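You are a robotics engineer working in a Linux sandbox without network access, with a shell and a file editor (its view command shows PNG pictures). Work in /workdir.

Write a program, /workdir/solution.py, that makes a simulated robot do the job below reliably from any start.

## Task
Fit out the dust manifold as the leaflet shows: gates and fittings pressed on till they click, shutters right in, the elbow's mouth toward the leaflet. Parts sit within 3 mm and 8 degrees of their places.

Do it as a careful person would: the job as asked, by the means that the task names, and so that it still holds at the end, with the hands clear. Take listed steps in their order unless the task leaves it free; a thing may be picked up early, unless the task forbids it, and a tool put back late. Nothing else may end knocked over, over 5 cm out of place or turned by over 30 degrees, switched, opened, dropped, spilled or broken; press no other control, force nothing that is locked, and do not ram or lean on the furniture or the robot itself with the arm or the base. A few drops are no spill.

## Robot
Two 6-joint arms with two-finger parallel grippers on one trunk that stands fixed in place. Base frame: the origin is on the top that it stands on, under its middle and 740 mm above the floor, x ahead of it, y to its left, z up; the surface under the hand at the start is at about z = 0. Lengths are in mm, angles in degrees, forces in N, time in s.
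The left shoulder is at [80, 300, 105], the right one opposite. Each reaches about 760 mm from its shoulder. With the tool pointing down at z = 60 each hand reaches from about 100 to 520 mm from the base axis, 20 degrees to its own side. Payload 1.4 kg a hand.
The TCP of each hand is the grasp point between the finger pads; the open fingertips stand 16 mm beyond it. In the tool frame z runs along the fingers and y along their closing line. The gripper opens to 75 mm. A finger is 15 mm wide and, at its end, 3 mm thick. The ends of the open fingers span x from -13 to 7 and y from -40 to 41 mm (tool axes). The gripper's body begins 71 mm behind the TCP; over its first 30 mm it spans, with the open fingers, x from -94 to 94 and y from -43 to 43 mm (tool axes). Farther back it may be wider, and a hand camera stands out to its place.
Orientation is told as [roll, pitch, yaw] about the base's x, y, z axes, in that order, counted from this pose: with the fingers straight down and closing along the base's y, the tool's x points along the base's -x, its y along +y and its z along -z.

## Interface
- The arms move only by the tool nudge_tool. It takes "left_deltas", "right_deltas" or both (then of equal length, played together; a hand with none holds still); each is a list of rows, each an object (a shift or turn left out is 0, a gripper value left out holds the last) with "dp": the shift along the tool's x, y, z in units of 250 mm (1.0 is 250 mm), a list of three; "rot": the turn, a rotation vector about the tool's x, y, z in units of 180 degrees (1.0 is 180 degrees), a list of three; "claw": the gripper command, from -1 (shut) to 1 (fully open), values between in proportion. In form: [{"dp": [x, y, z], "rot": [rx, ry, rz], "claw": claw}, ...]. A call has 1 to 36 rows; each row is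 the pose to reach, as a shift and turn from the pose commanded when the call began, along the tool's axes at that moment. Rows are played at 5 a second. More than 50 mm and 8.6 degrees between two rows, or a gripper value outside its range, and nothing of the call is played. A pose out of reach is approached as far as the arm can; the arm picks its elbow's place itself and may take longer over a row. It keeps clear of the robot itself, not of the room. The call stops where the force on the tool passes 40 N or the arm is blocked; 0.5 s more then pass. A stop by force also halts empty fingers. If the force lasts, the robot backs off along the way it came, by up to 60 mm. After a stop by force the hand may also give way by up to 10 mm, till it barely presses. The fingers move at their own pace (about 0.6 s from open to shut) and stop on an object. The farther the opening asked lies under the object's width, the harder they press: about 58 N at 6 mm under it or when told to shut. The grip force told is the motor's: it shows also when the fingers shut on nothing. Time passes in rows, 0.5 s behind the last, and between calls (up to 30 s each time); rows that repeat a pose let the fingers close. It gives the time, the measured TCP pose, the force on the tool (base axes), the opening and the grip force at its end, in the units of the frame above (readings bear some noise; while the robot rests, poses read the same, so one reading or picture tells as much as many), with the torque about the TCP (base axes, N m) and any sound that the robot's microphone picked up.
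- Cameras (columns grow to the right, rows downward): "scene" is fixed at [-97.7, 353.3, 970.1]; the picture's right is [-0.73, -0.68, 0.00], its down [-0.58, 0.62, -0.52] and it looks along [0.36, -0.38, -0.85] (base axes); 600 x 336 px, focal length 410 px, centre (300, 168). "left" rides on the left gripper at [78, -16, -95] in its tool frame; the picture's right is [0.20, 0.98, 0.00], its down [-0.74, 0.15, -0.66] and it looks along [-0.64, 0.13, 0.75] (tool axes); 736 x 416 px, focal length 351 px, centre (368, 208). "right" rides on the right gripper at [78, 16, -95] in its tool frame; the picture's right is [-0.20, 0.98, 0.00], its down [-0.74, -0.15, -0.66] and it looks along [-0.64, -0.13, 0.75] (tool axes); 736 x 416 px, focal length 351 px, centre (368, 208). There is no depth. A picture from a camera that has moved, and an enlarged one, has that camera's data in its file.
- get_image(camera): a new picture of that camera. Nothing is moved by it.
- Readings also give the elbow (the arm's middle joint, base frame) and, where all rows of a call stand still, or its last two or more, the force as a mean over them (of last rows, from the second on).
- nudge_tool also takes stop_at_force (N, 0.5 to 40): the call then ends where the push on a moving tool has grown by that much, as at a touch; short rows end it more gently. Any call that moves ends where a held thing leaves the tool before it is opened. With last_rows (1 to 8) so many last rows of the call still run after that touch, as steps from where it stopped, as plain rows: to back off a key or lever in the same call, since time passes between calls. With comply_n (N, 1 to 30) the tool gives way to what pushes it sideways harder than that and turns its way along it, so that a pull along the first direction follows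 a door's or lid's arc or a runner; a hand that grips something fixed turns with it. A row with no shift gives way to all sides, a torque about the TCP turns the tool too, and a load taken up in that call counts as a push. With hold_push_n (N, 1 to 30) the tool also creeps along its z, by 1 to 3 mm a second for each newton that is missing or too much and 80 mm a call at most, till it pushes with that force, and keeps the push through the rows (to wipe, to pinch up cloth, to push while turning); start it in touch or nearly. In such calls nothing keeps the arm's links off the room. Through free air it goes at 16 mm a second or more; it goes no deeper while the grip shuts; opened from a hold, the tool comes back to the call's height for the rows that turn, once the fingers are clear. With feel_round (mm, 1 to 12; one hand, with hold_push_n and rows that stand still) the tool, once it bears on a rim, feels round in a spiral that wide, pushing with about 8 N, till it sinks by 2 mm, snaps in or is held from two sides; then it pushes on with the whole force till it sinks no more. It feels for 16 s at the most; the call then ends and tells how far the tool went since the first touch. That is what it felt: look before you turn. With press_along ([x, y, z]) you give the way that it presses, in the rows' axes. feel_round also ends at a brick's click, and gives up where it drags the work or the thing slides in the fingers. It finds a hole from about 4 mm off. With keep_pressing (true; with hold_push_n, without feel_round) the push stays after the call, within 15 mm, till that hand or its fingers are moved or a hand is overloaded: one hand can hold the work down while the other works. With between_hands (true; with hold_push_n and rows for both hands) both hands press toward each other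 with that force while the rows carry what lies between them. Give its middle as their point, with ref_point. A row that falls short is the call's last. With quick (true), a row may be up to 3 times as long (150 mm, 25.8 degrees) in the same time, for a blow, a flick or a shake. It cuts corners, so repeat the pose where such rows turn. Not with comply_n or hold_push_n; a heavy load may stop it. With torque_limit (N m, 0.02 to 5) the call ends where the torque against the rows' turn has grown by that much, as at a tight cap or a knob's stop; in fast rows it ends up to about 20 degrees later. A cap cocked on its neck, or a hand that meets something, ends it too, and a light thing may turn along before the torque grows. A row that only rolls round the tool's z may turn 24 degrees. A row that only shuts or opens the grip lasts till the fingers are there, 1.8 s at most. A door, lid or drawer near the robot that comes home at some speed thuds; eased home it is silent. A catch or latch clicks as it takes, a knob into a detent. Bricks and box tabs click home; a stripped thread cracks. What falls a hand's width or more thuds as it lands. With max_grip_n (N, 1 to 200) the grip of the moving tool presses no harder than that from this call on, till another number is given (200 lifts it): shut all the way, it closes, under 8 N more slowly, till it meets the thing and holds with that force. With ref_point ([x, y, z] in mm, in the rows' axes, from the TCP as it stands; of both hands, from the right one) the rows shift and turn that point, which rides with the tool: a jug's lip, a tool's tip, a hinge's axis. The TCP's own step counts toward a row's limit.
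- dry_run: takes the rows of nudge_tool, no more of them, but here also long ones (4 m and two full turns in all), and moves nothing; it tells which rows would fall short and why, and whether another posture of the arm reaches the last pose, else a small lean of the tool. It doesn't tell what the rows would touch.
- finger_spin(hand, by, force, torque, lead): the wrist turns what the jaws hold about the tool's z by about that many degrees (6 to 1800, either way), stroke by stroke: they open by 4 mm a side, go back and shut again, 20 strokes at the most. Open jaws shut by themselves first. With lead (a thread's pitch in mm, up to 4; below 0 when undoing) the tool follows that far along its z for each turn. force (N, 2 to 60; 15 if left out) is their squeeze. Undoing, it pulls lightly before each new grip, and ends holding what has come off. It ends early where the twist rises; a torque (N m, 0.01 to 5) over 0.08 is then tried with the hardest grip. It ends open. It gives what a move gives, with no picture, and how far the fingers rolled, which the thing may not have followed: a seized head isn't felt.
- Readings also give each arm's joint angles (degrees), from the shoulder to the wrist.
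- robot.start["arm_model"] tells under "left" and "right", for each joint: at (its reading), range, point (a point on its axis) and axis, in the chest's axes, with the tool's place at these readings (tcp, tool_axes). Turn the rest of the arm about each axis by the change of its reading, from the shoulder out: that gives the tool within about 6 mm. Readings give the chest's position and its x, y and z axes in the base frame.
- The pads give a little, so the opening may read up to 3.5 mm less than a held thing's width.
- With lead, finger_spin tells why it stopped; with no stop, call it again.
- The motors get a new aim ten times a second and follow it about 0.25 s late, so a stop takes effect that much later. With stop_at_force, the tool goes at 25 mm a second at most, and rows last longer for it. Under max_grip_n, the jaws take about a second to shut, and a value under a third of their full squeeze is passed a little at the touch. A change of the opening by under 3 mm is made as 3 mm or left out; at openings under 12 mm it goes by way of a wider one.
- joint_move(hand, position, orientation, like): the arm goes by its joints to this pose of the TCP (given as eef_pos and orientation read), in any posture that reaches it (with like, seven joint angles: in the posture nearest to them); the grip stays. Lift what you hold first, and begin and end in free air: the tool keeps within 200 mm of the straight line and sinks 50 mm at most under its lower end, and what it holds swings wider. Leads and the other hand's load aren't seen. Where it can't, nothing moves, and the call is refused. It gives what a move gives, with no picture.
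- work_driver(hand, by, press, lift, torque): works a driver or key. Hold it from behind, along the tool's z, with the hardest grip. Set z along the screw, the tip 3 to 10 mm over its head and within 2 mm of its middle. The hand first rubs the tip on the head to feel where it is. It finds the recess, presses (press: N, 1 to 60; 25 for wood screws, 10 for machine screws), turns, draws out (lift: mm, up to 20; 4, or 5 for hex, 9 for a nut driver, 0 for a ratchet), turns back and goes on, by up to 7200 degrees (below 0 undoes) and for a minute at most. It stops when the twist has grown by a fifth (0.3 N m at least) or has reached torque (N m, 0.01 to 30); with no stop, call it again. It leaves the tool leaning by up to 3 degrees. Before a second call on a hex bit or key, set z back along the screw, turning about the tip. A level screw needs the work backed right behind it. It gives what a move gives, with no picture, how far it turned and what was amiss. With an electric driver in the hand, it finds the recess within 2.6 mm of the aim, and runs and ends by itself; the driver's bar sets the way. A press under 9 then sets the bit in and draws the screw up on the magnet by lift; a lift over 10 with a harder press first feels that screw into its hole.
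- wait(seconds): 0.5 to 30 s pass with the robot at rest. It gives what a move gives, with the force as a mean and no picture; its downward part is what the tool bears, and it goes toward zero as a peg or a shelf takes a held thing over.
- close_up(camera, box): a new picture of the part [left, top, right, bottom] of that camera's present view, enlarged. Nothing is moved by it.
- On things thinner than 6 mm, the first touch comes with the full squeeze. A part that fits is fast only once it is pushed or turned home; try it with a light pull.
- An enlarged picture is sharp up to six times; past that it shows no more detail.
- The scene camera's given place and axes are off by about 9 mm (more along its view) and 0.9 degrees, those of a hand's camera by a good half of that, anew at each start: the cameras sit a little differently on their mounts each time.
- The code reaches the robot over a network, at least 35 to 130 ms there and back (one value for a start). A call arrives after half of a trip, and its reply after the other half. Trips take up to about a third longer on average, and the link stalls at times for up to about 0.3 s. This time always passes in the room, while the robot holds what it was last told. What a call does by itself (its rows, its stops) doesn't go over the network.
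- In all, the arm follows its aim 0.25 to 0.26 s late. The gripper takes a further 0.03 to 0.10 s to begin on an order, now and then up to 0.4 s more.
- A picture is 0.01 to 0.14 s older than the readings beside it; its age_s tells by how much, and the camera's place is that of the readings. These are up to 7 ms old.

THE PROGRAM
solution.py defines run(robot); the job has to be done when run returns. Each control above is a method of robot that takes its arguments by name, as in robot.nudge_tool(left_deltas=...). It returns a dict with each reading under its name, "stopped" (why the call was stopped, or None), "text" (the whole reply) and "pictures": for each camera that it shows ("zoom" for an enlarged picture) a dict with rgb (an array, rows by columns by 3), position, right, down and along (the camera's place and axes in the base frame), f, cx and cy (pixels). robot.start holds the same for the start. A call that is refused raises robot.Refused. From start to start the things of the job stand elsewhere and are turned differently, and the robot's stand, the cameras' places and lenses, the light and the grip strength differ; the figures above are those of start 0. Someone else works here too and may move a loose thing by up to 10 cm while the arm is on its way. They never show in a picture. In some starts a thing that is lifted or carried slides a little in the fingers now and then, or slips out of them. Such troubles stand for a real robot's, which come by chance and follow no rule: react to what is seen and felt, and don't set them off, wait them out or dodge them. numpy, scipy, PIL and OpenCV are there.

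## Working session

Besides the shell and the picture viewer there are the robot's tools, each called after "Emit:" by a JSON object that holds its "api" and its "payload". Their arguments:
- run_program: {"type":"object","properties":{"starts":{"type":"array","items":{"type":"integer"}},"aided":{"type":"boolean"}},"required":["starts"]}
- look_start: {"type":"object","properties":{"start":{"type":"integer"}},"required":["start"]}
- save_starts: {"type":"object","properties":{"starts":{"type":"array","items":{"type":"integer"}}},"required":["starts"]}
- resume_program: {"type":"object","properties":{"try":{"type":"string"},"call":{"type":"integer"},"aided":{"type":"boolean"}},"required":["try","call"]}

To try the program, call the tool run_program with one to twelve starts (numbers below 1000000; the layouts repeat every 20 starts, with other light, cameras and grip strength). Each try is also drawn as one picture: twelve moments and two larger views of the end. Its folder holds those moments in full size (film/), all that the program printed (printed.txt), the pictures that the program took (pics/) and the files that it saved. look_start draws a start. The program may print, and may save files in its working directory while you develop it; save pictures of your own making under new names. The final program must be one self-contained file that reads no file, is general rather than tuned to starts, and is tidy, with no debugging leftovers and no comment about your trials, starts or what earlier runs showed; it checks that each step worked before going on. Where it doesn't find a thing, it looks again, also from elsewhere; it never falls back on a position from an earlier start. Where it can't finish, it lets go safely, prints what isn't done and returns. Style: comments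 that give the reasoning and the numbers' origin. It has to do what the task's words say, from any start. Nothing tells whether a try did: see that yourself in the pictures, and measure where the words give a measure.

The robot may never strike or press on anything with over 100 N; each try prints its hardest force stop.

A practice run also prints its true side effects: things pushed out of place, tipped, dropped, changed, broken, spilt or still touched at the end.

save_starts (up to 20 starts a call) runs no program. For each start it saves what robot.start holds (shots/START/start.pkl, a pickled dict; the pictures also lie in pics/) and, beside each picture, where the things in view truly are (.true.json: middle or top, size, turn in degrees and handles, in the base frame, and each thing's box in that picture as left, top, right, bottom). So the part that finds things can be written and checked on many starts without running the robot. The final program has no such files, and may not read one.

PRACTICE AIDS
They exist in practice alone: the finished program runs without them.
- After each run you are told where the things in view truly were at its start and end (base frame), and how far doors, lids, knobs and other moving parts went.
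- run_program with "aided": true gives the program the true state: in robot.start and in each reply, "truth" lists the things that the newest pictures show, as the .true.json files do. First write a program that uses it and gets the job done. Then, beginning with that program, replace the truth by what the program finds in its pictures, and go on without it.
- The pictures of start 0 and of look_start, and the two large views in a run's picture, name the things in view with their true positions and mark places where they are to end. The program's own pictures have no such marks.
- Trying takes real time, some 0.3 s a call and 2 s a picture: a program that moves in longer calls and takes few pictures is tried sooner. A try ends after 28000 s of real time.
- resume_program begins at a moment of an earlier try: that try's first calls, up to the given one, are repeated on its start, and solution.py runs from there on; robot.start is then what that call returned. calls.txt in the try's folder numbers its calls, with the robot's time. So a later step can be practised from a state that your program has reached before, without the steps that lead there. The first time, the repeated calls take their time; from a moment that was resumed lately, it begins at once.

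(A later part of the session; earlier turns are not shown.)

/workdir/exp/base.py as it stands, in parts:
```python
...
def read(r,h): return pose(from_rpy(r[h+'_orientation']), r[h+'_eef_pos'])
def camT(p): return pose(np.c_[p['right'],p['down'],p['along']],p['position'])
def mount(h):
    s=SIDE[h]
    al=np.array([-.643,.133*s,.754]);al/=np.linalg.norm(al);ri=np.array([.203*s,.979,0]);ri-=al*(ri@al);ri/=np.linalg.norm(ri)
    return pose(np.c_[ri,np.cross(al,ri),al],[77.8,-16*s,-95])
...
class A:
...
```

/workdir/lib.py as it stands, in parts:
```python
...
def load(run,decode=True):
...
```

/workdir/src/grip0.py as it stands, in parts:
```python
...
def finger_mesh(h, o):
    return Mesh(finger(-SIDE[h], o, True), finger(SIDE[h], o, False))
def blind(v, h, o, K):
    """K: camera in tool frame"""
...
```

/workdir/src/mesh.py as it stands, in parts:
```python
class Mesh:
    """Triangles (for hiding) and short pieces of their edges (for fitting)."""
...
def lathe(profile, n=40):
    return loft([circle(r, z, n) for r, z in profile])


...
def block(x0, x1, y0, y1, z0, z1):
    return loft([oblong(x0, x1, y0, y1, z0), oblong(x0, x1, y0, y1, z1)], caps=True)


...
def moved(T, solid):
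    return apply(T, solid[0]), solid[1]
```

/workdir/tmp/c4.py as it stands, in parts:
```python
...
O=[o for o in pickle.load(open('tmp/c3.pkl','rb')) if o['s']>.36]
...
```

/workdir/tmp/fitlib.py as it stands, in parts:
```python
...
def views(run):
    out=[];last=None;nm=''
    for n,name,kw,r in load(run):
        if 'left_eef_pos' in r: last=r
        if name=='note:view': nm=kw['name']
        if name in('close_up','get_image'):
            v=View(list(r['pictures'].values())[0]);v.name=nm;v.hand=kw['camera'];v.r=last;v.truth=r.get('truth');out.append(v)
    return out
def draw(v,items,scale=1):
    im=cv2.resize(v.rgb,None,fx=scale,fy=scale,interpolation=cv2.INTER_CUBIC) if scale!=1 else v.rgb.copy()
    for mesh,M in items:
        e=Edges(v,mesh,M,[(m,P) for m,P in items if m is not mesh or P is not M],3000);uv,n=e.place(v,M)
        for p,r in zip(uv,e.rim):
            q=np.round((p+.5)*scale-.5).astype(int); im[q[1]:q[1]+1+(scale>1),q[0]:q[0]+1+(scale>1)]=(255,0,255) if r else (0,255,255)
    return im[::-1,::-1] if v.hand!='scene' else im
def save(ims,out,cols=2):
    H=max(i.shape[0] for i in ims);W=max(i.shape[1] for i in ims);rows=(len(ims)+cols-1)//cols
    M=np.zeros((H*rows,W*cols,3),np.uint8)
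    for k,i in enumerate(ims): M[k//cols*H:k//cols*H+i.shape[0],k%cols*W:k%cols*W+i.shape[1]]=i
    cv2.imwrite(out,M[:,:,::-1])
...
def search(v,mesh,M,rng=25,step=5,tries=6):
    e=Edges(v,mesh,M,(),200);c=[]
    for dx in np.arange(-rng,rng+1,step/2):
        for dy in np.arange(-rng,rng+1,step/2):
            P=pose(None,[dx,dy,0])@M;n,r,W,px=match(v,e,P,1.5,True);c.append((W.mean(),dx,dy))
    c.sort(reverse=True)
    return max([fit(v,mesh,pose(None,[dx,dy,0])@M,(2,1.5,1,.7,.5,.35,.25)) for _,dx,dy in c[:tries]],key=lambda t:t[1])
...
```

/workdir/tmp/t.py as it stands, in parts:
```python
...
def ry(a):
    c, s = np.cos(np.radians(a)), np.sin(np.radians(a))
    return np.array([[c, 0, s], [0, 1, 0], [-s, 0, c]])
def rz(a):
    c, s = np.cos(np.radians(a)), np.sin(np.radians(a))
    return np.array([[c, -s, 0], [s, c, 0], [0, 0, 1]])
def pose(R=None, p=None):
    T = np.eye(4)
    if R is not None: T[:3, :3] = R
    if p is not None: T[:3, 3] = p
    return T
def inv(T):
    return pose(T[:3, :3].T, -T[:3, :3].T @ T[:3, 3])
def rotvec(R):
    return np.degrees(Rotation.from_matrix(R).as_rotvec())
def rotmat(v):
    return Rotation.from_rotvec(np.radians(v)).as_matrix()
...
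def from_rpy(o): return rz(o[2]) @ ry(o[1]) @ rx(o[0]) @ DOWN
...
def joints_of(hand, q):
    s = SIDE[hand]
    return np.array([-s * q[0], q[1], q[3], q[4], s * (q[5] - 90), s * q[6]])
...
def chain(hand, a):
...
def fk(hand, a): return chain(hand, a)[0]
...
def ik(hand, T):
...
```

```bash
cd /workdir
cat > tmp/c5.py <<'EOF'
exec(open('/workdir/tmp/c4.py').read().split('def solve')[0])
for o in O[::2]: print(o['h'][0],o['d'],o['g'][1:4])
# stiffness from the force readings
rows=[]
for run in ('007',):
    C=None
    for n,name,kw,r in load(run,False):
        if name=='joint_move' and kw['hand']=='left': C=pose(from_rpy(kw['orientation']),kw['position'])
        if name=='nudge_tool' and 'left_deltas' in kw:
            d=kw['left_deltas'][-1];C=C@pose(rotmat(np.array(d['rot'])*180),np.array(d['dp'])*250)
            q=ik('left',read(r,'left'));T,pts,ax=chain('left',q);F=np.array(r['left_wrist_force']);t=np.array(r['left_ft_torque'])
            tau=np.array([np.cross(T[:3,3]-p,F)@a/1000+t@a for p,a in zip(pts,ax)]);dq=ik('left',C)-q
            print(dq,tau,-tau/np.radians(dq))
EOF
python tmp/c5.py; cat runs/004*/printed.txt | head -70
```

```text
l [ 0.1   0.32  1.66 -1.6   0.7   0.35] [4.92 5.85 0.68]
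l [ 0.6  -1.26 -0.99  0.78 -1.13 -0.94] [5.27 5.68 0.54]
l [-0.32 -1.29  0.8  -0.63 -0.95 -0.5 ] [4.42 5.64 0.67]
l [ 0.49 -0.84  0.76 -0.86 -0.74  0.67] [3.18 6.07 0.87]
l [ 0.32 -1.31  1.47 -1.46 -0.92  0.83] [4.86 5.87 0.69]
l [-0.17 -1.18  1.   -1.06 -0.91 -0.57] [8.31 5.77 0.65]
l [ 0.74 -1.33  1.37  0.81 -1.38  0.3 ] [5.04 5.48 0.3 ]
l [-0.85 -0.86  0.77 -0.97  1.38  1.28] [3.89 5.85 0.65]
l [-0.25 -1.    0.61 -0.77 -0.8  -0.72] [4.52 5.81 0.64]
l [ 0.27  1.05 -1.23  0.68 -0.9  -0.77] [7.47 5.68 0.52]
l [ 0.48 -1.14  0.9  -1.01 -1.14 -0.55] [6.41 6.02 0.83]
l [-0.56 -1.05  1.06 -1.17 -0.57 -0.31] [9.09 5.28 0.48]
l [-0.5  -1.25  1.13 -1.12  0.58  0.88] [4.93 5.95 0.79]
l [-0.11  1.53 -2.09 -0.33 -0.61 -0.36] [10.18  5.88  0.69]
l [-0.18 -0.4   0.44 -0.67 -0.87 -0.56] [11.29  5.24  0.36]
l [ 0.62 -1.94  1.04 -1.22 -1.03  0.62] [10.08  5.75  0.57]
l [-0.22 -1.98  1.55 -1.62  1.03  0.76] [9.07 5.82 0.62]
l [-0.27 -1.34  1.26 -1.09 -0.78 -0.74] [6.32 5.35 0.51]
l [ 0.49  1.34 -2.15 -0.34 -0.83  0.76] [10.4   5.61  0.51]
r [ 0.04  0.55 -0.71 -1.11 -1.01  0.95] [5.39 5.43 0.4 ]
r [-0.46 -0.89  1.34  0.46  0.96 -0.8 ] [3.83 5.31 0.44]
r [-0.2  -0.51  1.05 -1.32 -0.89 -1.03] [2.32 5.73 0.6 ]
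r [ 0.67  0.83 -0.95  1.08 -1.64 -1.69] [3.52 5.45 0.46]
r [-0.41  0.73 -0.71  0.88  1.41 -0.44] [7.25 5.38 0.2 ]
r [ 0.34  0.76 -0.6   0.87  1.04  0.99] [7.25 5.38 0.2 ]
r [ 0.46  0.82 -0.91  0.8  -0.75 -1.26] [6.79 5.46 0.3 ]
r [ 0.09  0.41 -1.22  0.66  1.14  1.17] [3.34 5.97 0.8 ]
r [-0.35  0.88 -1.23 -0.15  0.69  0.75] [5.3  5.45 0.33]
r [-0.53 -1.48  1.51 -1.21 -0.66 -0.84] [4.32 5.89 0.7 ]
r [-0.48  0.83 -0.82  0.56  1.17 -0.76] [6.18 5.41 0.31]
r [ 0.33  0.57 -0.98  0.88 -0.99  0.96] [4.74 5.32 0.34]
r [-0.96 -1.24  0.43 -0.77 -0.67 -0.15] [7.64 5.23 0.33]
r [ 0.89 -0.73  1.   -1.11 -1.38 -1.28] [3.11 5.91 0.72]
r [ 0.04  1.25 -1.98  1.14 -1.33 -0.81] [5.68 5.22 0.24]
r [-0.37 -0.93  0.02 -0.47 -0.9  -1.09] [6.78 5.32 0.24]
r [-0.15 -1.54  0.79 -0.69 -1.31 -0.37] [7.32 5.37 0.19]
[-0.1   0.92 -1.07  0.47  0.79 -0.3 ] [-0.13  0.22  0.75  0.5  -0.14  0.06] [-78.91 -13.5   40.3  -60.25  10.18  11.61]
[-0.17  0.9  -1.    0.48  0.62 -0.73] [-0.26  0.42  0.69  0.29 -0.25  0.08] [-84.01 -26.49  39.35 -35.48  22.76   6.68]
[-0.16  0.82 -0.78  0.38  0.58 -0.94] [ 0.    0.35  0.81  0.46 -0.1   0.09] [  1.6  -24.42  60.04 -69.07   9.53   5.66]
[-0.04  0.62 -0.59  0.33  0.49  0.64] [ 0.1  -0.02 -0.1  -0.07  0.06 -0.03] [142.88   1.58 -10.03  13.05  -6.86   2.76]
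[-0.22  0.65 -0.63  0.38  0.6   0.92] [ 0.28 -0.02  0.29  0.31  0.14 -0.08] [ 71.88   1.82  26.89 -46.55 -13.74   5.13]
[-0.23  0.65 -0.6   0.35  0.6   0.82] [-0.07 -0.07  0.32  0.36 -0.01 -0.08] [-17.33   5.93  30.83 -57.93   1.33   5.89]
[ 0.4  -0.82  0.8  -0.78  0.07 -0.66] [-0.07 -0.01 -0.42 -0.39 -0.07  0.03] [  9.62  -0.57  30.16 -28.4   60.26   2.85]
[ 0.39 -0.45  0.5  -0.69  0.8   0.59] [ 0.15 -0.2  -0.5  -0.29  0.06 -0.03] [-21.36 -25.6   57.77 -24.19  -4.43   2.76]
[ 0.27 -0.39  0.4  -0.65  0.81  0.43] [-0.03 -0.05 -0.37 -0.29 -0.03 -0.01] [  6.29  -6.64  53.72 -25.54   2.09   1.84]
[ 0.26 -0.37  0.36 -0.63  0.77  0.35] [ 0.   -0.09 -0.1  -0.02 -0.04 -0.01] [ -0.42 -13.23  15.52  -1.97   3.06   1.01]
[ 0.22 -0.46  0.45 -0.73  0.8   0.39] [ 0.08 -0.2  -0.22 -0.05  0.02  0.02] [-22.06 -24.41  28.53  -3.66  -1.35  -3.38]
[ 0.24 -0.44  0.4  -0.71  0.79  0.37] [ 0.03 -0.19 -0.25 -0.07  0.01 -0.03] [ -7.55 -25.38  34.97  -5.75  -0.76   4.63]
[ 0.19  0.92 -1.26 -1.03 -0.76 -0.65] [-0.39  0.53  1.11  0.69 -0.14  0.08] [115.14 -33.2   50.45  38.46 -10.51   7.01]
[ 0.2   1.07  1.01 -1.13 -0.81 -0.63] [-0.2  -0.76 -0.8  -0.31 -0.07  0.03] [ 56.65  40.61  45.73 -15.6   -4.87   3.07]
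[ 0.18  1.03  0.92 -1.11 -0.8  -0.62] [ 0.06 -0.49 -0.55 -0.24  0.02  0.04] [-19.88  27.41  34.43 -12.22   1.45   3.29]
[ 0.17  1.11  0.93 -1.1  -0.79 -0.61] [ 0.04 -0.72 -0.58 -0.14  0.06 -0.02] [-14.17  37.    35.52  -7.44   4.28  -1.96]
[ 0.14  1.02  0.99 -1.27 -0.68 -0.57] [ 0.08 -0.96 -0.41  0.11  0.05 -0.02] [-33.32  53.92  23.49   4.91   4.13  -1.83]
[ 0.1   1.45  1.52 -2.24 -0.67 -0.54] [ 0.26 -2.52 -1.2   0.15  0.13  0.03] [-143.23   99.31   45.22    3.92   10.77    3.37]
[ 0.09  1.89  2.04 -3.2  -0.66 -0.53] [ 0.27 -4.09 -2.37 -0.15  0.08  0.01] [-174.52  124.15   66.35   -2.69    6.91    0.54]
[ 0.12  2.35  2.52 -4.13 -0.67 -0.56] [-0.06 -5.06 -2.88 -0.11 -0.07  0.04] [ 28.15 123.27  65.44  -1.52  -5.82   4.31]
[ 0.11  3.01  2.69 -4.77 -0.66 -0.55] [ 0.28 -5.99 -3.21  0.01  0.06  0.02] [-152.49  114.03   68.37    0.12    5.52    1.81]
[ 0.11  3.66  2.84 -5.36 -0.65 -0.56] [-0.07 -6.42 -3.3   0.09 -0.05  0.04] [ 34.98 100.56  66.67   1.01  -4.24   4.02]
[ 0.11  4.26  3.01 -5.94 -0.64 -0.57] [ 0.3  -6.89 -3.23  0.33  0.08 -0.01] [-156.63   92.56   61.5     3.2     7.39   -1.03]
[ 0.06  5.11  2.84 -6.21 -0.6  -0.54] [ 0.06 -8.16 -4.05  0.18 -0.02  0.02] [-56.75  91.58  81.88   1.7   -1.79   1.85]
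[ 0.08  5.63  3.29 -7.18 -0.61 -0.56] [-0.08 -8.76 -4.3   0.22 -0.06  0.02] [54.69 89.23 74.93  1.75 -5.5   2.32]
[ 0.04  6.39  3.26 -7.62 -0.57 -0.53] [-0.24 -9.07 -4.02  0.58 -0.15  0.05] [317.87  81.24  70.7    4.34 -14.7    5.2 ]
[ 0.03  7.17  3.65 -9.09 -0.48 -0.51] [  0.03 -10.87  -4.9    0.56  -0.03   0.06] [-65.87  86.92  76.84   3.55  -3.     6.53]
[ -0.04   8.55   3.85 -10.47  -0.44  -0.46] [  0.45 -12.35  -5.21   0.9    0.09   0.  ] [698.4   82.8   77.63   4.94  11.95   0.32]
[-0.06  6.76  2.45 -6.69 -0.39 -0.46] [ 0.25 -9.17 -3.42  1.02  0.04  0.03] [245.67  77.67  79.97   8.73   6.1    3.74]
[ 0.    4.61  0.98 -3.16 -0.43 -0.51] [-0.06 -5.13 -1.85  0.65 -0.07  0.04] [2097.71   63.8   107.92   11.84   -9.21    4.08]
[ 0.01  2.27 -0.04 -0.41 -0.36 -0.49] [-0.5  -2.2  -0.65  0.37 -0.18  0.06] [ 5246.95    55.65 -1058.83    51.48   -27.72     7.15]
[ 0.08  0.47 -1.07  0.72 -0.43 -0.59] [-0.37  0.19  0.58  0.38 -0.15  0.07] [266.79 -23.04  31.38 -30.47 -19.16   7.03]
[ 0.08 -1.34 -1.1   0.76 -0.47 -0.64] [0.15 0.34 0.3  0.07 0.07 0.03] [-104.86   14.74   15.55   -5.31    8.27    2.86]
0.4577796459197998 time_s: 1.1
left_eef_pos: [334.8, 246.7, 212.0]
left_orientation: [-1.5, -13.3, -1.1]
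left_wrist_force: [-0.1, 0.8, 1.4]
left_ft_torque: [-0.04, -0.09, -0.02]
left_grip_width: 75.0
left_finger_force: 0.1
left_joint angles: [10.0, 2.2, 0.0, 81.4, 83.1, 90.6, 8.6]
left_elbow: [89.0, 295.3, 369.0]
right_eef_pos: [397.8, -293.6, 121.8]
right_orientation: [0.9, 1.1, 1.1]
right_wrist_force: [-0.2, -0.2, -0.5]
right_ft_torque: [0.0, 0.0, -0.02]
right_grip_width: 75.0
right_finger_force: 0.0
right_joint angles: [0.7, 25.8, 0.0, 73.8, 81.5, 89.1, -0.4]
right_elbow: [195.1, -297.9, 343.0]
chest position: [0.0, 0.0, 105.0]
chest axes: [[1.0, 0.0, 0.0], [0.0, 1.0, 0.0], [0.0, 0.0, 1.0]] []
cmd [-9.97  3.38 82.9  83.87  1.72  9.82] read [-10.    2.2  81.4  83.1   0.6   8.6]
[[-0.    0.   -0.   -0.02]
 [ 0.    0.    0.   -0.06]
 [ 0.    0.   -0.   -0.18]
 [ 0.    0.    0.    0.  ]]
(0, 0, 1) 0.30 1.9 [333.0, 248.0, 206.0] [-1.0, -11.7, -0.4] [ 0.07 -0.65 -0.58 -0.71 -0.82 -0.52] [-0.9, -0.1, -0.2] []
(0, 0, 1) 0.29 2.7 [332.0, 248.2, 206.3] [-1.0, -11.5, -0.4] [ 0.07 -0.72 -0.27 -0.66 -0.82 -0.52] [-0.3, -0.5, -0.9] []
(0, 0, 1) 0.30 3.6 [331.0, 247.8, 206.2] [-0.9, -11.2, -0.4] [-0.03 -0.69  0.05 -0.7  -0.82 -0.52] [-1.2, 0.3, 0.1] []
(0, 0, 2) 0.28 4.4 [329.6, 248.7, 206.0] [-0.8, -10.8, -0.4] [ 0.07 -0.84  0.69 -0.79 -0.82 -0.52] [-0.8, -0.3, -1.6] []
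(0, 0, 5) 0.28 5.2 [328.8, 248.7, 209.6] [-0.8, -10.6, -0.4] [ 0.07 -0.93  1.11 -0.92 -0.82 -0.52] [-1.5, 0.5, -1.7] []
(0, 0, -1) 0.48 6.0 [328.0, 248.8, 209.6] [-0.8, -10.4, -0.4] [ 0.07 -0.85  0.68 -0.38 -0.82 -0.52] [-1.8, 0.7, -1.6] []
(0, 0, -1) 0.37 6.8 [328.1, 248.8, 209.7] [-0.8, -10.4, -0.4] [ 0.07 -0.77  0.35 -0.23 -0.82 -0.52] [-1.5, 0.1, -0.4] []
(0, 0, -2) 0.41 7.6 [328.1, 248.7, 209.6] [-0.8, -10.4, -0.4] [ 0.07 -0.62 -0.19  0.26 -0.82 -0.52] [-0.4, -0.8, -0.5] []
(0, 0, -2) 0.43 8.4 [328.1, 248.7, 209.5] [-0.8, -10.4, -0.4] [ 0.07 -0.47 -0.83  0.75 -0.82 -0.52] [-0.5, 0.5, 0.8] []
(0, 0, -4) 0.40 9.2 [327.9, 248.9, 204.2] [-0.7, -10.0, -0.4] [ 0.07 -0.18 -0.8   0.93 -0.72 -0.52] [0.5, 0.5, 1.1] []
(0, 0, -4) 0.39 10.1 [328.7, 249.1, 199.3] [-0.6, -9.7, -0.4] [ 0.17  0.09 -0.83  0.9  -0.72 -0.52] [1.8, -0.7, 0.6] []
(0, 0, -4) 0.39 10.9 [328.7, 248.9, 194.1] [-0.6, -9.4, -0.4] [ 0.07  0.34 -0.85  0.96 -0.72 -0.52] [1.1, -0.4, 1.7] []
(0, 0, -4) 0.57 11.7 [328.9, 248.8, 189.8] [-0.6, -9.2, -0.4] [ 0.07  0.48 -0.94  1.11 -0.72 -0.52] [1.0, -0.6, 1.4] []
(0, 1, 0) 0.46 12.5 [329.5, 249.2, 189.7] [-0.6, -9.4, -0.3] [-0.03  0.52 -0.98  0.92 -0.69 -0.33] [0.7, 0.4, 0.8] []
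(0, 1, 0) 0.42 13.3 [329.6, 249.2, 188.9] [-0.6, -9.3, -0.3] [-0.22  0.56 -0.72  0.72 -0.66 -0.14] [1.9, 0.5, 0.3] []
(0, 2, 0) 0.48 14.3 [329.4, 250.2, 188.2] [-0.5, -9.2, -0.2] [-0.41  0.63 -0.7   0.74 -0.59  0.15] [1.5, -0.3, 2.3] []
(0, 4, 0) 0.43 15.1 [330.0, 253.8, 188.2] [-0.5, -9.2, 0.3] [-0.5   0.77 -0.85  0.77 -0.55  0.73] [1.1, -0.4, 1.6] []
(0, -2, 0) 0.44 15.9 [329.9, 253.8, 188.1] [-0.5, -9.2, 0.2] [-0.11  0.71 -0.77  0.75 -0.52  0.34] [1.4, -0.4, 0.9] []
(0, -2, 0) 0.54 16.7 [329.6, 252.5, 187.9] [-0.5, -9.2, 0.0] [ 0.09  0.63 -0.7   0.74 -0.59 -0.05] [1.6, -0.8, 0.1] []
(0, -2, 0) 0.44 17.5 [329.5, 252.0, 187.9] [-0.5, -9.2, 0.0] [ 0.38  0.56 -0.52  0.72 -0.66 -0.34] [1.1, -0.4, 0.4] []
(0, -2, 0) 0.42 18.3 [329.4, 250.7, 188.0] [-0.5, -9.2, 0.0] [ 0.47  0.48 -0.44  0.71 -0.72 -0.52] [1.0, 0.6, 0.8] []
(0, -4, 0) 0.38 19.1 [328.8, 246.7, 187.8] [-0.6, -9.2, -0.2] [ 0.55  0.32 -0.26  0.58 -0.86 -0.69] [1.5, -0.3, 0.7] []
(2, 0, 0) 0.35 20.0 [328.9, 246.6, 187.7] [-0.6, -9.2, -0.1] [ 0.48 -0.12  0.19  0.55 -0.84 -0.52] [-0.5, 0.1, 1.0] []
(2, 0, 0) 0.36 20.8 [329.0, 246.7, 187.5] [-0.6, -9.2, -0.1] [ 0.4  -0.55  0.65  0.53 -0.83 -0.45] [-0.7, -0.2, -1.7] []
(4, 0, 0) 0.34 21.6 [331.5, 246.4, 187.7] [-0.6, -9.3, -0.1] [ 0.26 -0.82  0.99  0.37 -0.81 -0.31] [-2.3, 1.0, -1.3] []
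(-2, 0, 0) 0.46 22.4 [331.6, 246.3, 187.8] [-0.6, -9.3, -0.1] [ 0.33 -0.38  0.52  0.5  -0.82 -0.38] [-1.3, -0.2, -1.3] []
(-2, 0, 0) 0.35 23.2 [331.6, 246.3, 187.9] [-0.6, -9.3, -0.1] [ 0.4   0.05  0.05  0.53 -0.83 -0.45] [-1.3, 0.6, -0.2] []
(-4, 0, 0) 0.37 24.0 [331.6, 246.1, 188.3] [-0.7, -9.3, -0.1] [ 0.55  0.82 -0.96  0.58 -0.86 -0.59] [1.5, -0.4, 1.1] []
(-4, 0, 0) 0.37 24.8 [328.0, 246.5, 186.1] [-0.6, -8.8, -0.1] [ 0.6   1.38 -0.96  0.71 -0.88 -0.64] [1.7, -0.2, 1.6] []
(0, 0, 0) 0.35 25.6 [327.8, 246.5, 186.5] [-0.6, -8.9, -0.1] [ 0.6   1.28 -0.96  0.71 -0.88 -0.64] [1.4, -0.1, 1.7] []
(0, 0, 0) 0.35 26.5 [327.7, 246.4, 186.5] [-0.6, -8.9, -0.1] [ 0.6   1.28 -0.96  0.71 -0.88 -0.64] [2.2, -0.2, 1.1] []
time_s: 26.5
left_eef_pos: [327.7, 246.4, 186.5]
left_orientation: [-0.6, -8.9, -0.1]
left_wrist_force: [2.2, -0.2, 1.1]
left_mean force: [1.53, 0.04, 1.5]
left_ft_torque: [-0.03, -0.02, 0.0]
left_grip_width: 75.0
left_finger_force: 0.1
left_joint angles: [10.3, 3.2, 0.0, 86.3, 81.7, 91.0, 10.1]
left_elbow: [94.1, 294.0, 369.0]
right_eef_pos: [397.8, -293.6, 121.8]
right_orientation: [0.9, 1.1, 1.1]
right_wrist_force: [0.2, 0.9, -0.3]
right_mean force: [-0.08, -0.12, 0.4]
right_ft_torque: [0.0, -0.02, 0.02]
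```

```bash
cd /workdir && cat > tmp/g5.py <<'EOF'
exec(open('/workdir/tmp/fitlib.py').read());exec(open('/workdir/src/grip0.py').read())
_,FM=pickle.load(open('tmp/fing.pkl','rb'));KR=inv(FM[3])
V=[v for v in views('007') if v.name=='grip' and v.f>400]
m=finger_mesh('left',75);ims=[]
def cyl(T,r,z0,z1): return moved(T,lathe([(0,z0),(r,z0),(r,z1),(0,z1)],16))
prev=None
for j,v in enumerate(V[:5]):
    blind(v,'right',75,KR);v.T=read(v.r,'right')@KR
    M0=inv(v.T)@read(v.r,'left')
    if prev is None: M,s=search(v,m,M0,50,6,12)
    else: M,s=search(v,m,prev@M0,16,4,8)
    prev=M@inv(M0);print(s,(inv(M0)@M)[:3,3],rotvec((inv(M0)@M)[:3,:3]))
    q=joints_of('left',v.r['left_joint angles']);U=pose(None,[-44,0,-166.3])@pose(rz(q[5]))
    body=Mesh(block(-88,2,-43,43,-82,-66),block(66,96,-31,-1,-113,-83),cyl(pose(None,[-44,0,0]),30,-200,-82),cyl(U@pose(ry(-90)),30,32,80))
    im=draw(v,[(m,M),(body,M)],1.35);ims.append((np.clip((im/255.)**.6*1.2,0,1)*255).astype(np.uint8)[:, :660])
save(ims,'tmp/m.png',3)
for s in range(20):
    d=pickle.load(open(f'shots/{s}/start.pkl','rb'));print(d['chest position'],d['left_eef_pos'],end=' | ')
EOF
python tmp/g5.py
```

```text
0.3160668375711781 [18.37 26.23  1.93] [ 0.12 -2.31  2.74]
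0.2505752097662251 [27.83  8.2  -7.99] [ 0.27 -1.46  4.49]
0.3020884870231514 [ 18.2  -10.06  -4.72] [-2.18 -0.62  4.53]
0.352731393240186 [ 0.46 19.5  -3.02] [ 0.91 -1.17  2.91]
0.40133776386398645 [ 2.36 10.61 -8.38] [ 2.94 -1.97  4.89]
[-0.1, 0.1, 105.0] [397.5, 293.4, 113.0] | [0.0, 0.0, 104.9] [396.8, 293.2, 113.1] | [0.1, 0.0, 105.0] [398.4, 293.4, 112.8] | [0.0, 0.1, 105.0] [397.4, 293.3, 112.3] | [0.2, 0.2, 104.9] [398.4, 294.0, 112.1] | [0.0, 0.1, 104.8] [398.0, 292.6, 119.4] | [0.1, 0.1, 104.9] [398.3, 293.1, 113.3] | [-0.0, -0.1, 105.1] [396.5, 293.8, 106.7] | [0.0, -0.0, 105.2] [398.6, 293.7, 112.7] | [0.1, 0.1, 105.1] [398.0, 293.2, 112.6] | [0.0, 0.0, 105.0] [397.8, 293.0, 106.5] | [-0.0, 0.2, 105.1] [398.2, 293.7, 118.6] | [-0.1, 0.0, 105.1] [398.4, 293.4, 112.6] | [0.2, 0.0, 104.9] [398.6, 293.1, 113.3] | [0.1, 0.1, 104.9] [397.1, 293.7, 113.1] | [0.1, -0.1, 104.8] [398.8, 292.8, 112.9] | [0.1, -0.0, 105.2] [399.3, 293.2, 110.2] | [0.1, 0.1, 105.0] [398.1, 293.0, 118.2] | [0.0, -0.1, 105.0] [398.4, 293.0, 113.3] | [0.1, -0.1, 105.0] [397.8, 293.3, 112.5] | 
```

View /workdir/tmp/m.png

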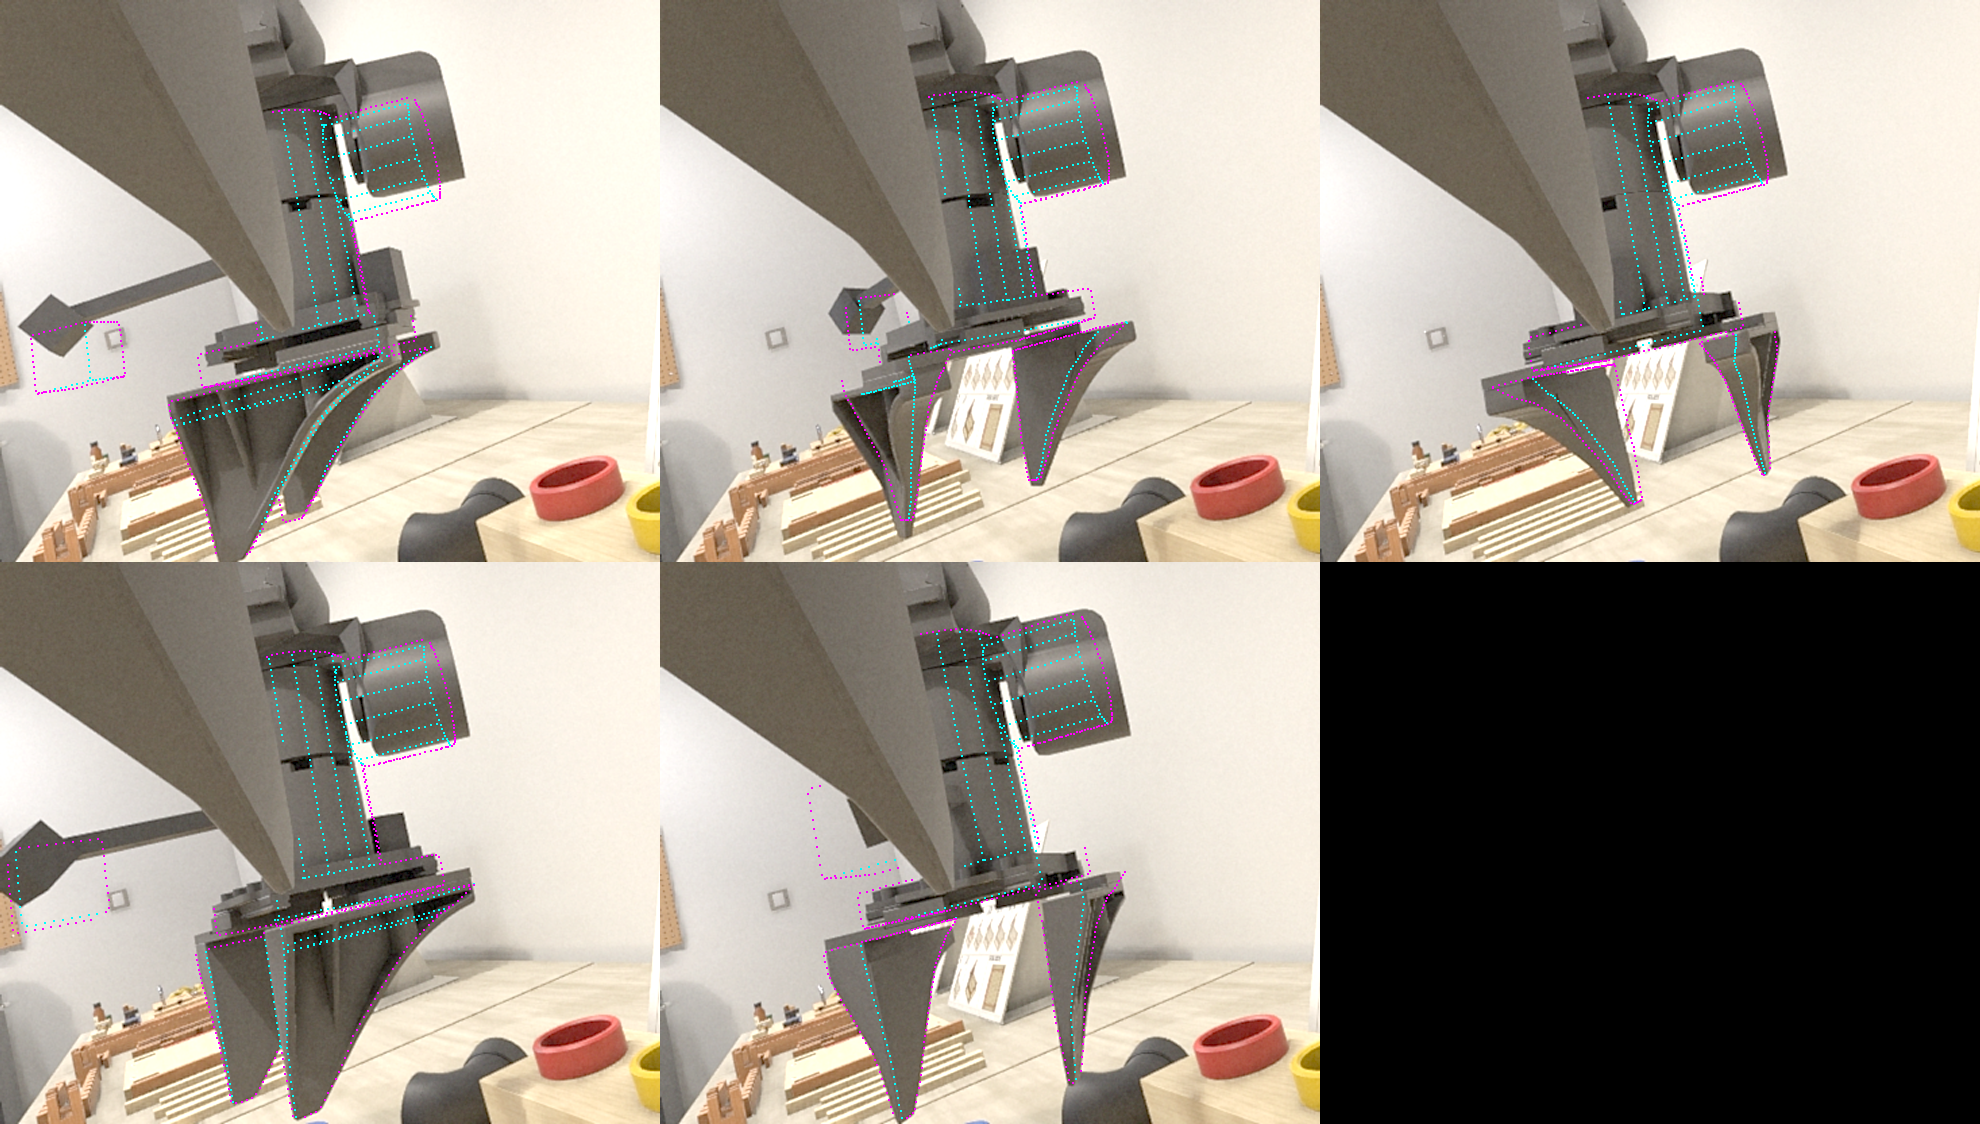

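```bash
cd /workdir && cat > tmp/a5.py <<'EOF'
exec(open('/workdir/tmp/fitlib.py').read())
L=load('008',False);last=None;A={'left':[],'right':[]}
for n,name,kw,r in L:
    if name=='get_image':
        h=kw['camera'];p=r['pictures'][h]
        if not A[h]: print({k:v for k,v in r.items() if k not in('pictures','truth')},{k:v for k,v in p.items() if k!='rgb'})
        T=read(last,h);M=inv(T)@camT(p);q=joints_of(h,last[h+'_joint angles']);F=inv(fk(h,q))@T;G=inv(fk(h,q))@camT(p)
        A[h].append(np.r_[M[:3,3],rotvec(mount(h)[:3,:3].T@M[:3,:3]),F[:3,3],rotvec(F[:3,:3]),G[:3,3]])
    if 'left_eef_pos' in r: last=r
for h in A: print(np.mean(A[h],0),'\n',np.std(A[h],0))
print([ (n,r['text']) for n,name,kw,r in L if name=='nudge_tool'][10][1])
print(open('runs/008_start0/calls.txt').read()[:1500])
EOF
python tmp/a5.py
```

```text
{'stopped': None, 'text': 'taken', 'taken': ''} {'position': array([199.9, 326.4, 287. ]), 'right': array([-0.5 ,  0.86, -0.09]), 'down': array([0.31, 0.27, 0.91]), 'along': array([ 0.81,  0.43, -0.4 ]), 'f': 351.1, 'cx': 368.0, 'cy': 208.0, 'age_s': 0.027}
{'stopped': None, 'text': 'taken', 'taken': ''} {'position': array([ 199. , -326.8,  284.4]), 'right': array([0.5 , 0.86, 0.09]), 'down': array([ 0.33, -0.28,  0.9 ]), 'along': array([ 0.8 , -0.42, -0.42]), 'f': 351.1, 'cx': 368.0, 'cy': 208.0, 'age_s': 0.029}
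[ 77.79 -16.06 -94.93   0.02  -0.02   0.06   0.08  -0.05  -0.02   0.01   0.01  -0.    77.86 -16.11 -94.96] 
 [0.16 0.18 0.14 0.03 0.05 0.04 0.24 0.25 0.23 0.06 0.05 0.05 0.2  0.19 0.21]
[ 77.92  15.78 -95.11  -0.03  -0.06   0.02   0.01   0.    -0.02  -0.01   0.01  -0.01  77.91  15.75 -95.14] 
 [0.31 0.2  0.22 0.03 0.05 0.05 0.22 0.18 0.18 0.05 0.05 0.05 0.33 0.2  0.25]
time_s: 28.7
left_eef_pos: [257.4, 44.7, 157.4]
left_orientation: [-35.1, -24.5, 13.9]
left_wrist_force: [1.0, -1.6, 1.1]
left_mean force: [0.84, -1.68, 1.25]
left_ft_torque: [0.07, 0.01, 0.02]
left_grip_width: 0.0
left_finger_force: 44.5
left_joint angles: [46.3, -20.4, 0.0, 123.6, 34.9, 90.5, 52.2]
left_elbow: [10.0, 352.0, 353.1]
right_eef_pos: [297.2, -377.2, 232.2]
right_orientation: [0.1, -24.6, -19.0]
right_wrist_force: [-0.8, -1.0, 0.7]
right_mean force: [0.18, -0.01, 0.76]
right_ft_torque: [0.02, 0.05, 0.07]
right_grip_width: 75.0
right_finger_force: 0.1
right_joint angles: [-18.0, -13.0, 0.0, 91.7, 76.6, 90.3, 1.0]
right_elbow: [23.1, -288.0, 361.9]
left joints allow a turn about the tool's z of: [180.0, -60.0]
chest position: [-0.1, 0.1, 105.0]
chest axes: [[1.0, 0.0, 0.0], [0.0, 1.0, 0.0], [0.0, 0.0, 1.0]]
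1 1.2 s joint_move
2 2.4 s joint_move
3 3.9 s nudge_tool
4 4.0 s get_image
5 4.0 s close_up
6 6.2 s nudge_tool
7 6.2 s get_image
8 6.3 s close_up
9 8.1 s nudge_tool
10 8.1 s get_image
11 8.2 s close_up
12 9.9 s nudge_tool
13 10.0 s get_image
14 13.5 s nudge_tool
15 13.6 s get_image
16 15.6 s nudge_tool
17 15.6 s get_image
18 17.8 s nudge_tool
19 17.8 s get_image
20 21.2 s nudge_tool
21 21.3 s get_image
22 22.9 s nudge_tool
23 22.9 s get_image
24 24.5 s nudge_tool
25 24.5 s get_image
26 28.7 s nudge_tool
27 28.7 s get_image
28 33.1 s nudge_tool
29 33.2 s get_image
30 36.9 s nudge_tool
31 37.0 s get_image
32 40.2 s nudge_tool
33 40.2 s get_image
34 41.8 s nudge_tool
35 41.8 s get_image
36 43.4 s nudge_tool
37 43.4 s get_image
38 47.0 s nudge_tool
39 47.0 s get_image
40 48.4 s nudge_tool
41 48.5 s get_image
42 50.0 s nudge_tool
43 50.1 s get_image
44 51.8 s nudge_tool
45 51.9 s get_image
46 53.5 s nudge_tool
47 53.5 s get_image
48 55.1 s nudge_tool
49 55.2 s get_image
50 58.2 s nudge_tool
51 58.2 s get_image
52 60.4 s nudge_tool
53 60.4 s get_image
54 62.6 s nudge_tool
55 62.6 s get_image
56 64.6 s nudge_tool
57 64.6 s get_image
58 66.2 s nudge_tool
59 66.2 s get_image
60 67.8 s nudge_tool
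61 67.8 s get_image
62 71.2 s nudge_tool
63 71.2 s get_image
64 75.0 s nudge_tool
65 75.1 s get_image
66 77.2 s nudge_tool
67 77.3 s get_image
68 79.5 s nudge_tool
69 79.5 s get_image
70 81.1 s nudge_tool
71 81.1 s get_image
72 82.7 s nudge_tool
73 82.7 s get_image
74 86.3 s nudge_tool
75 86.3
```

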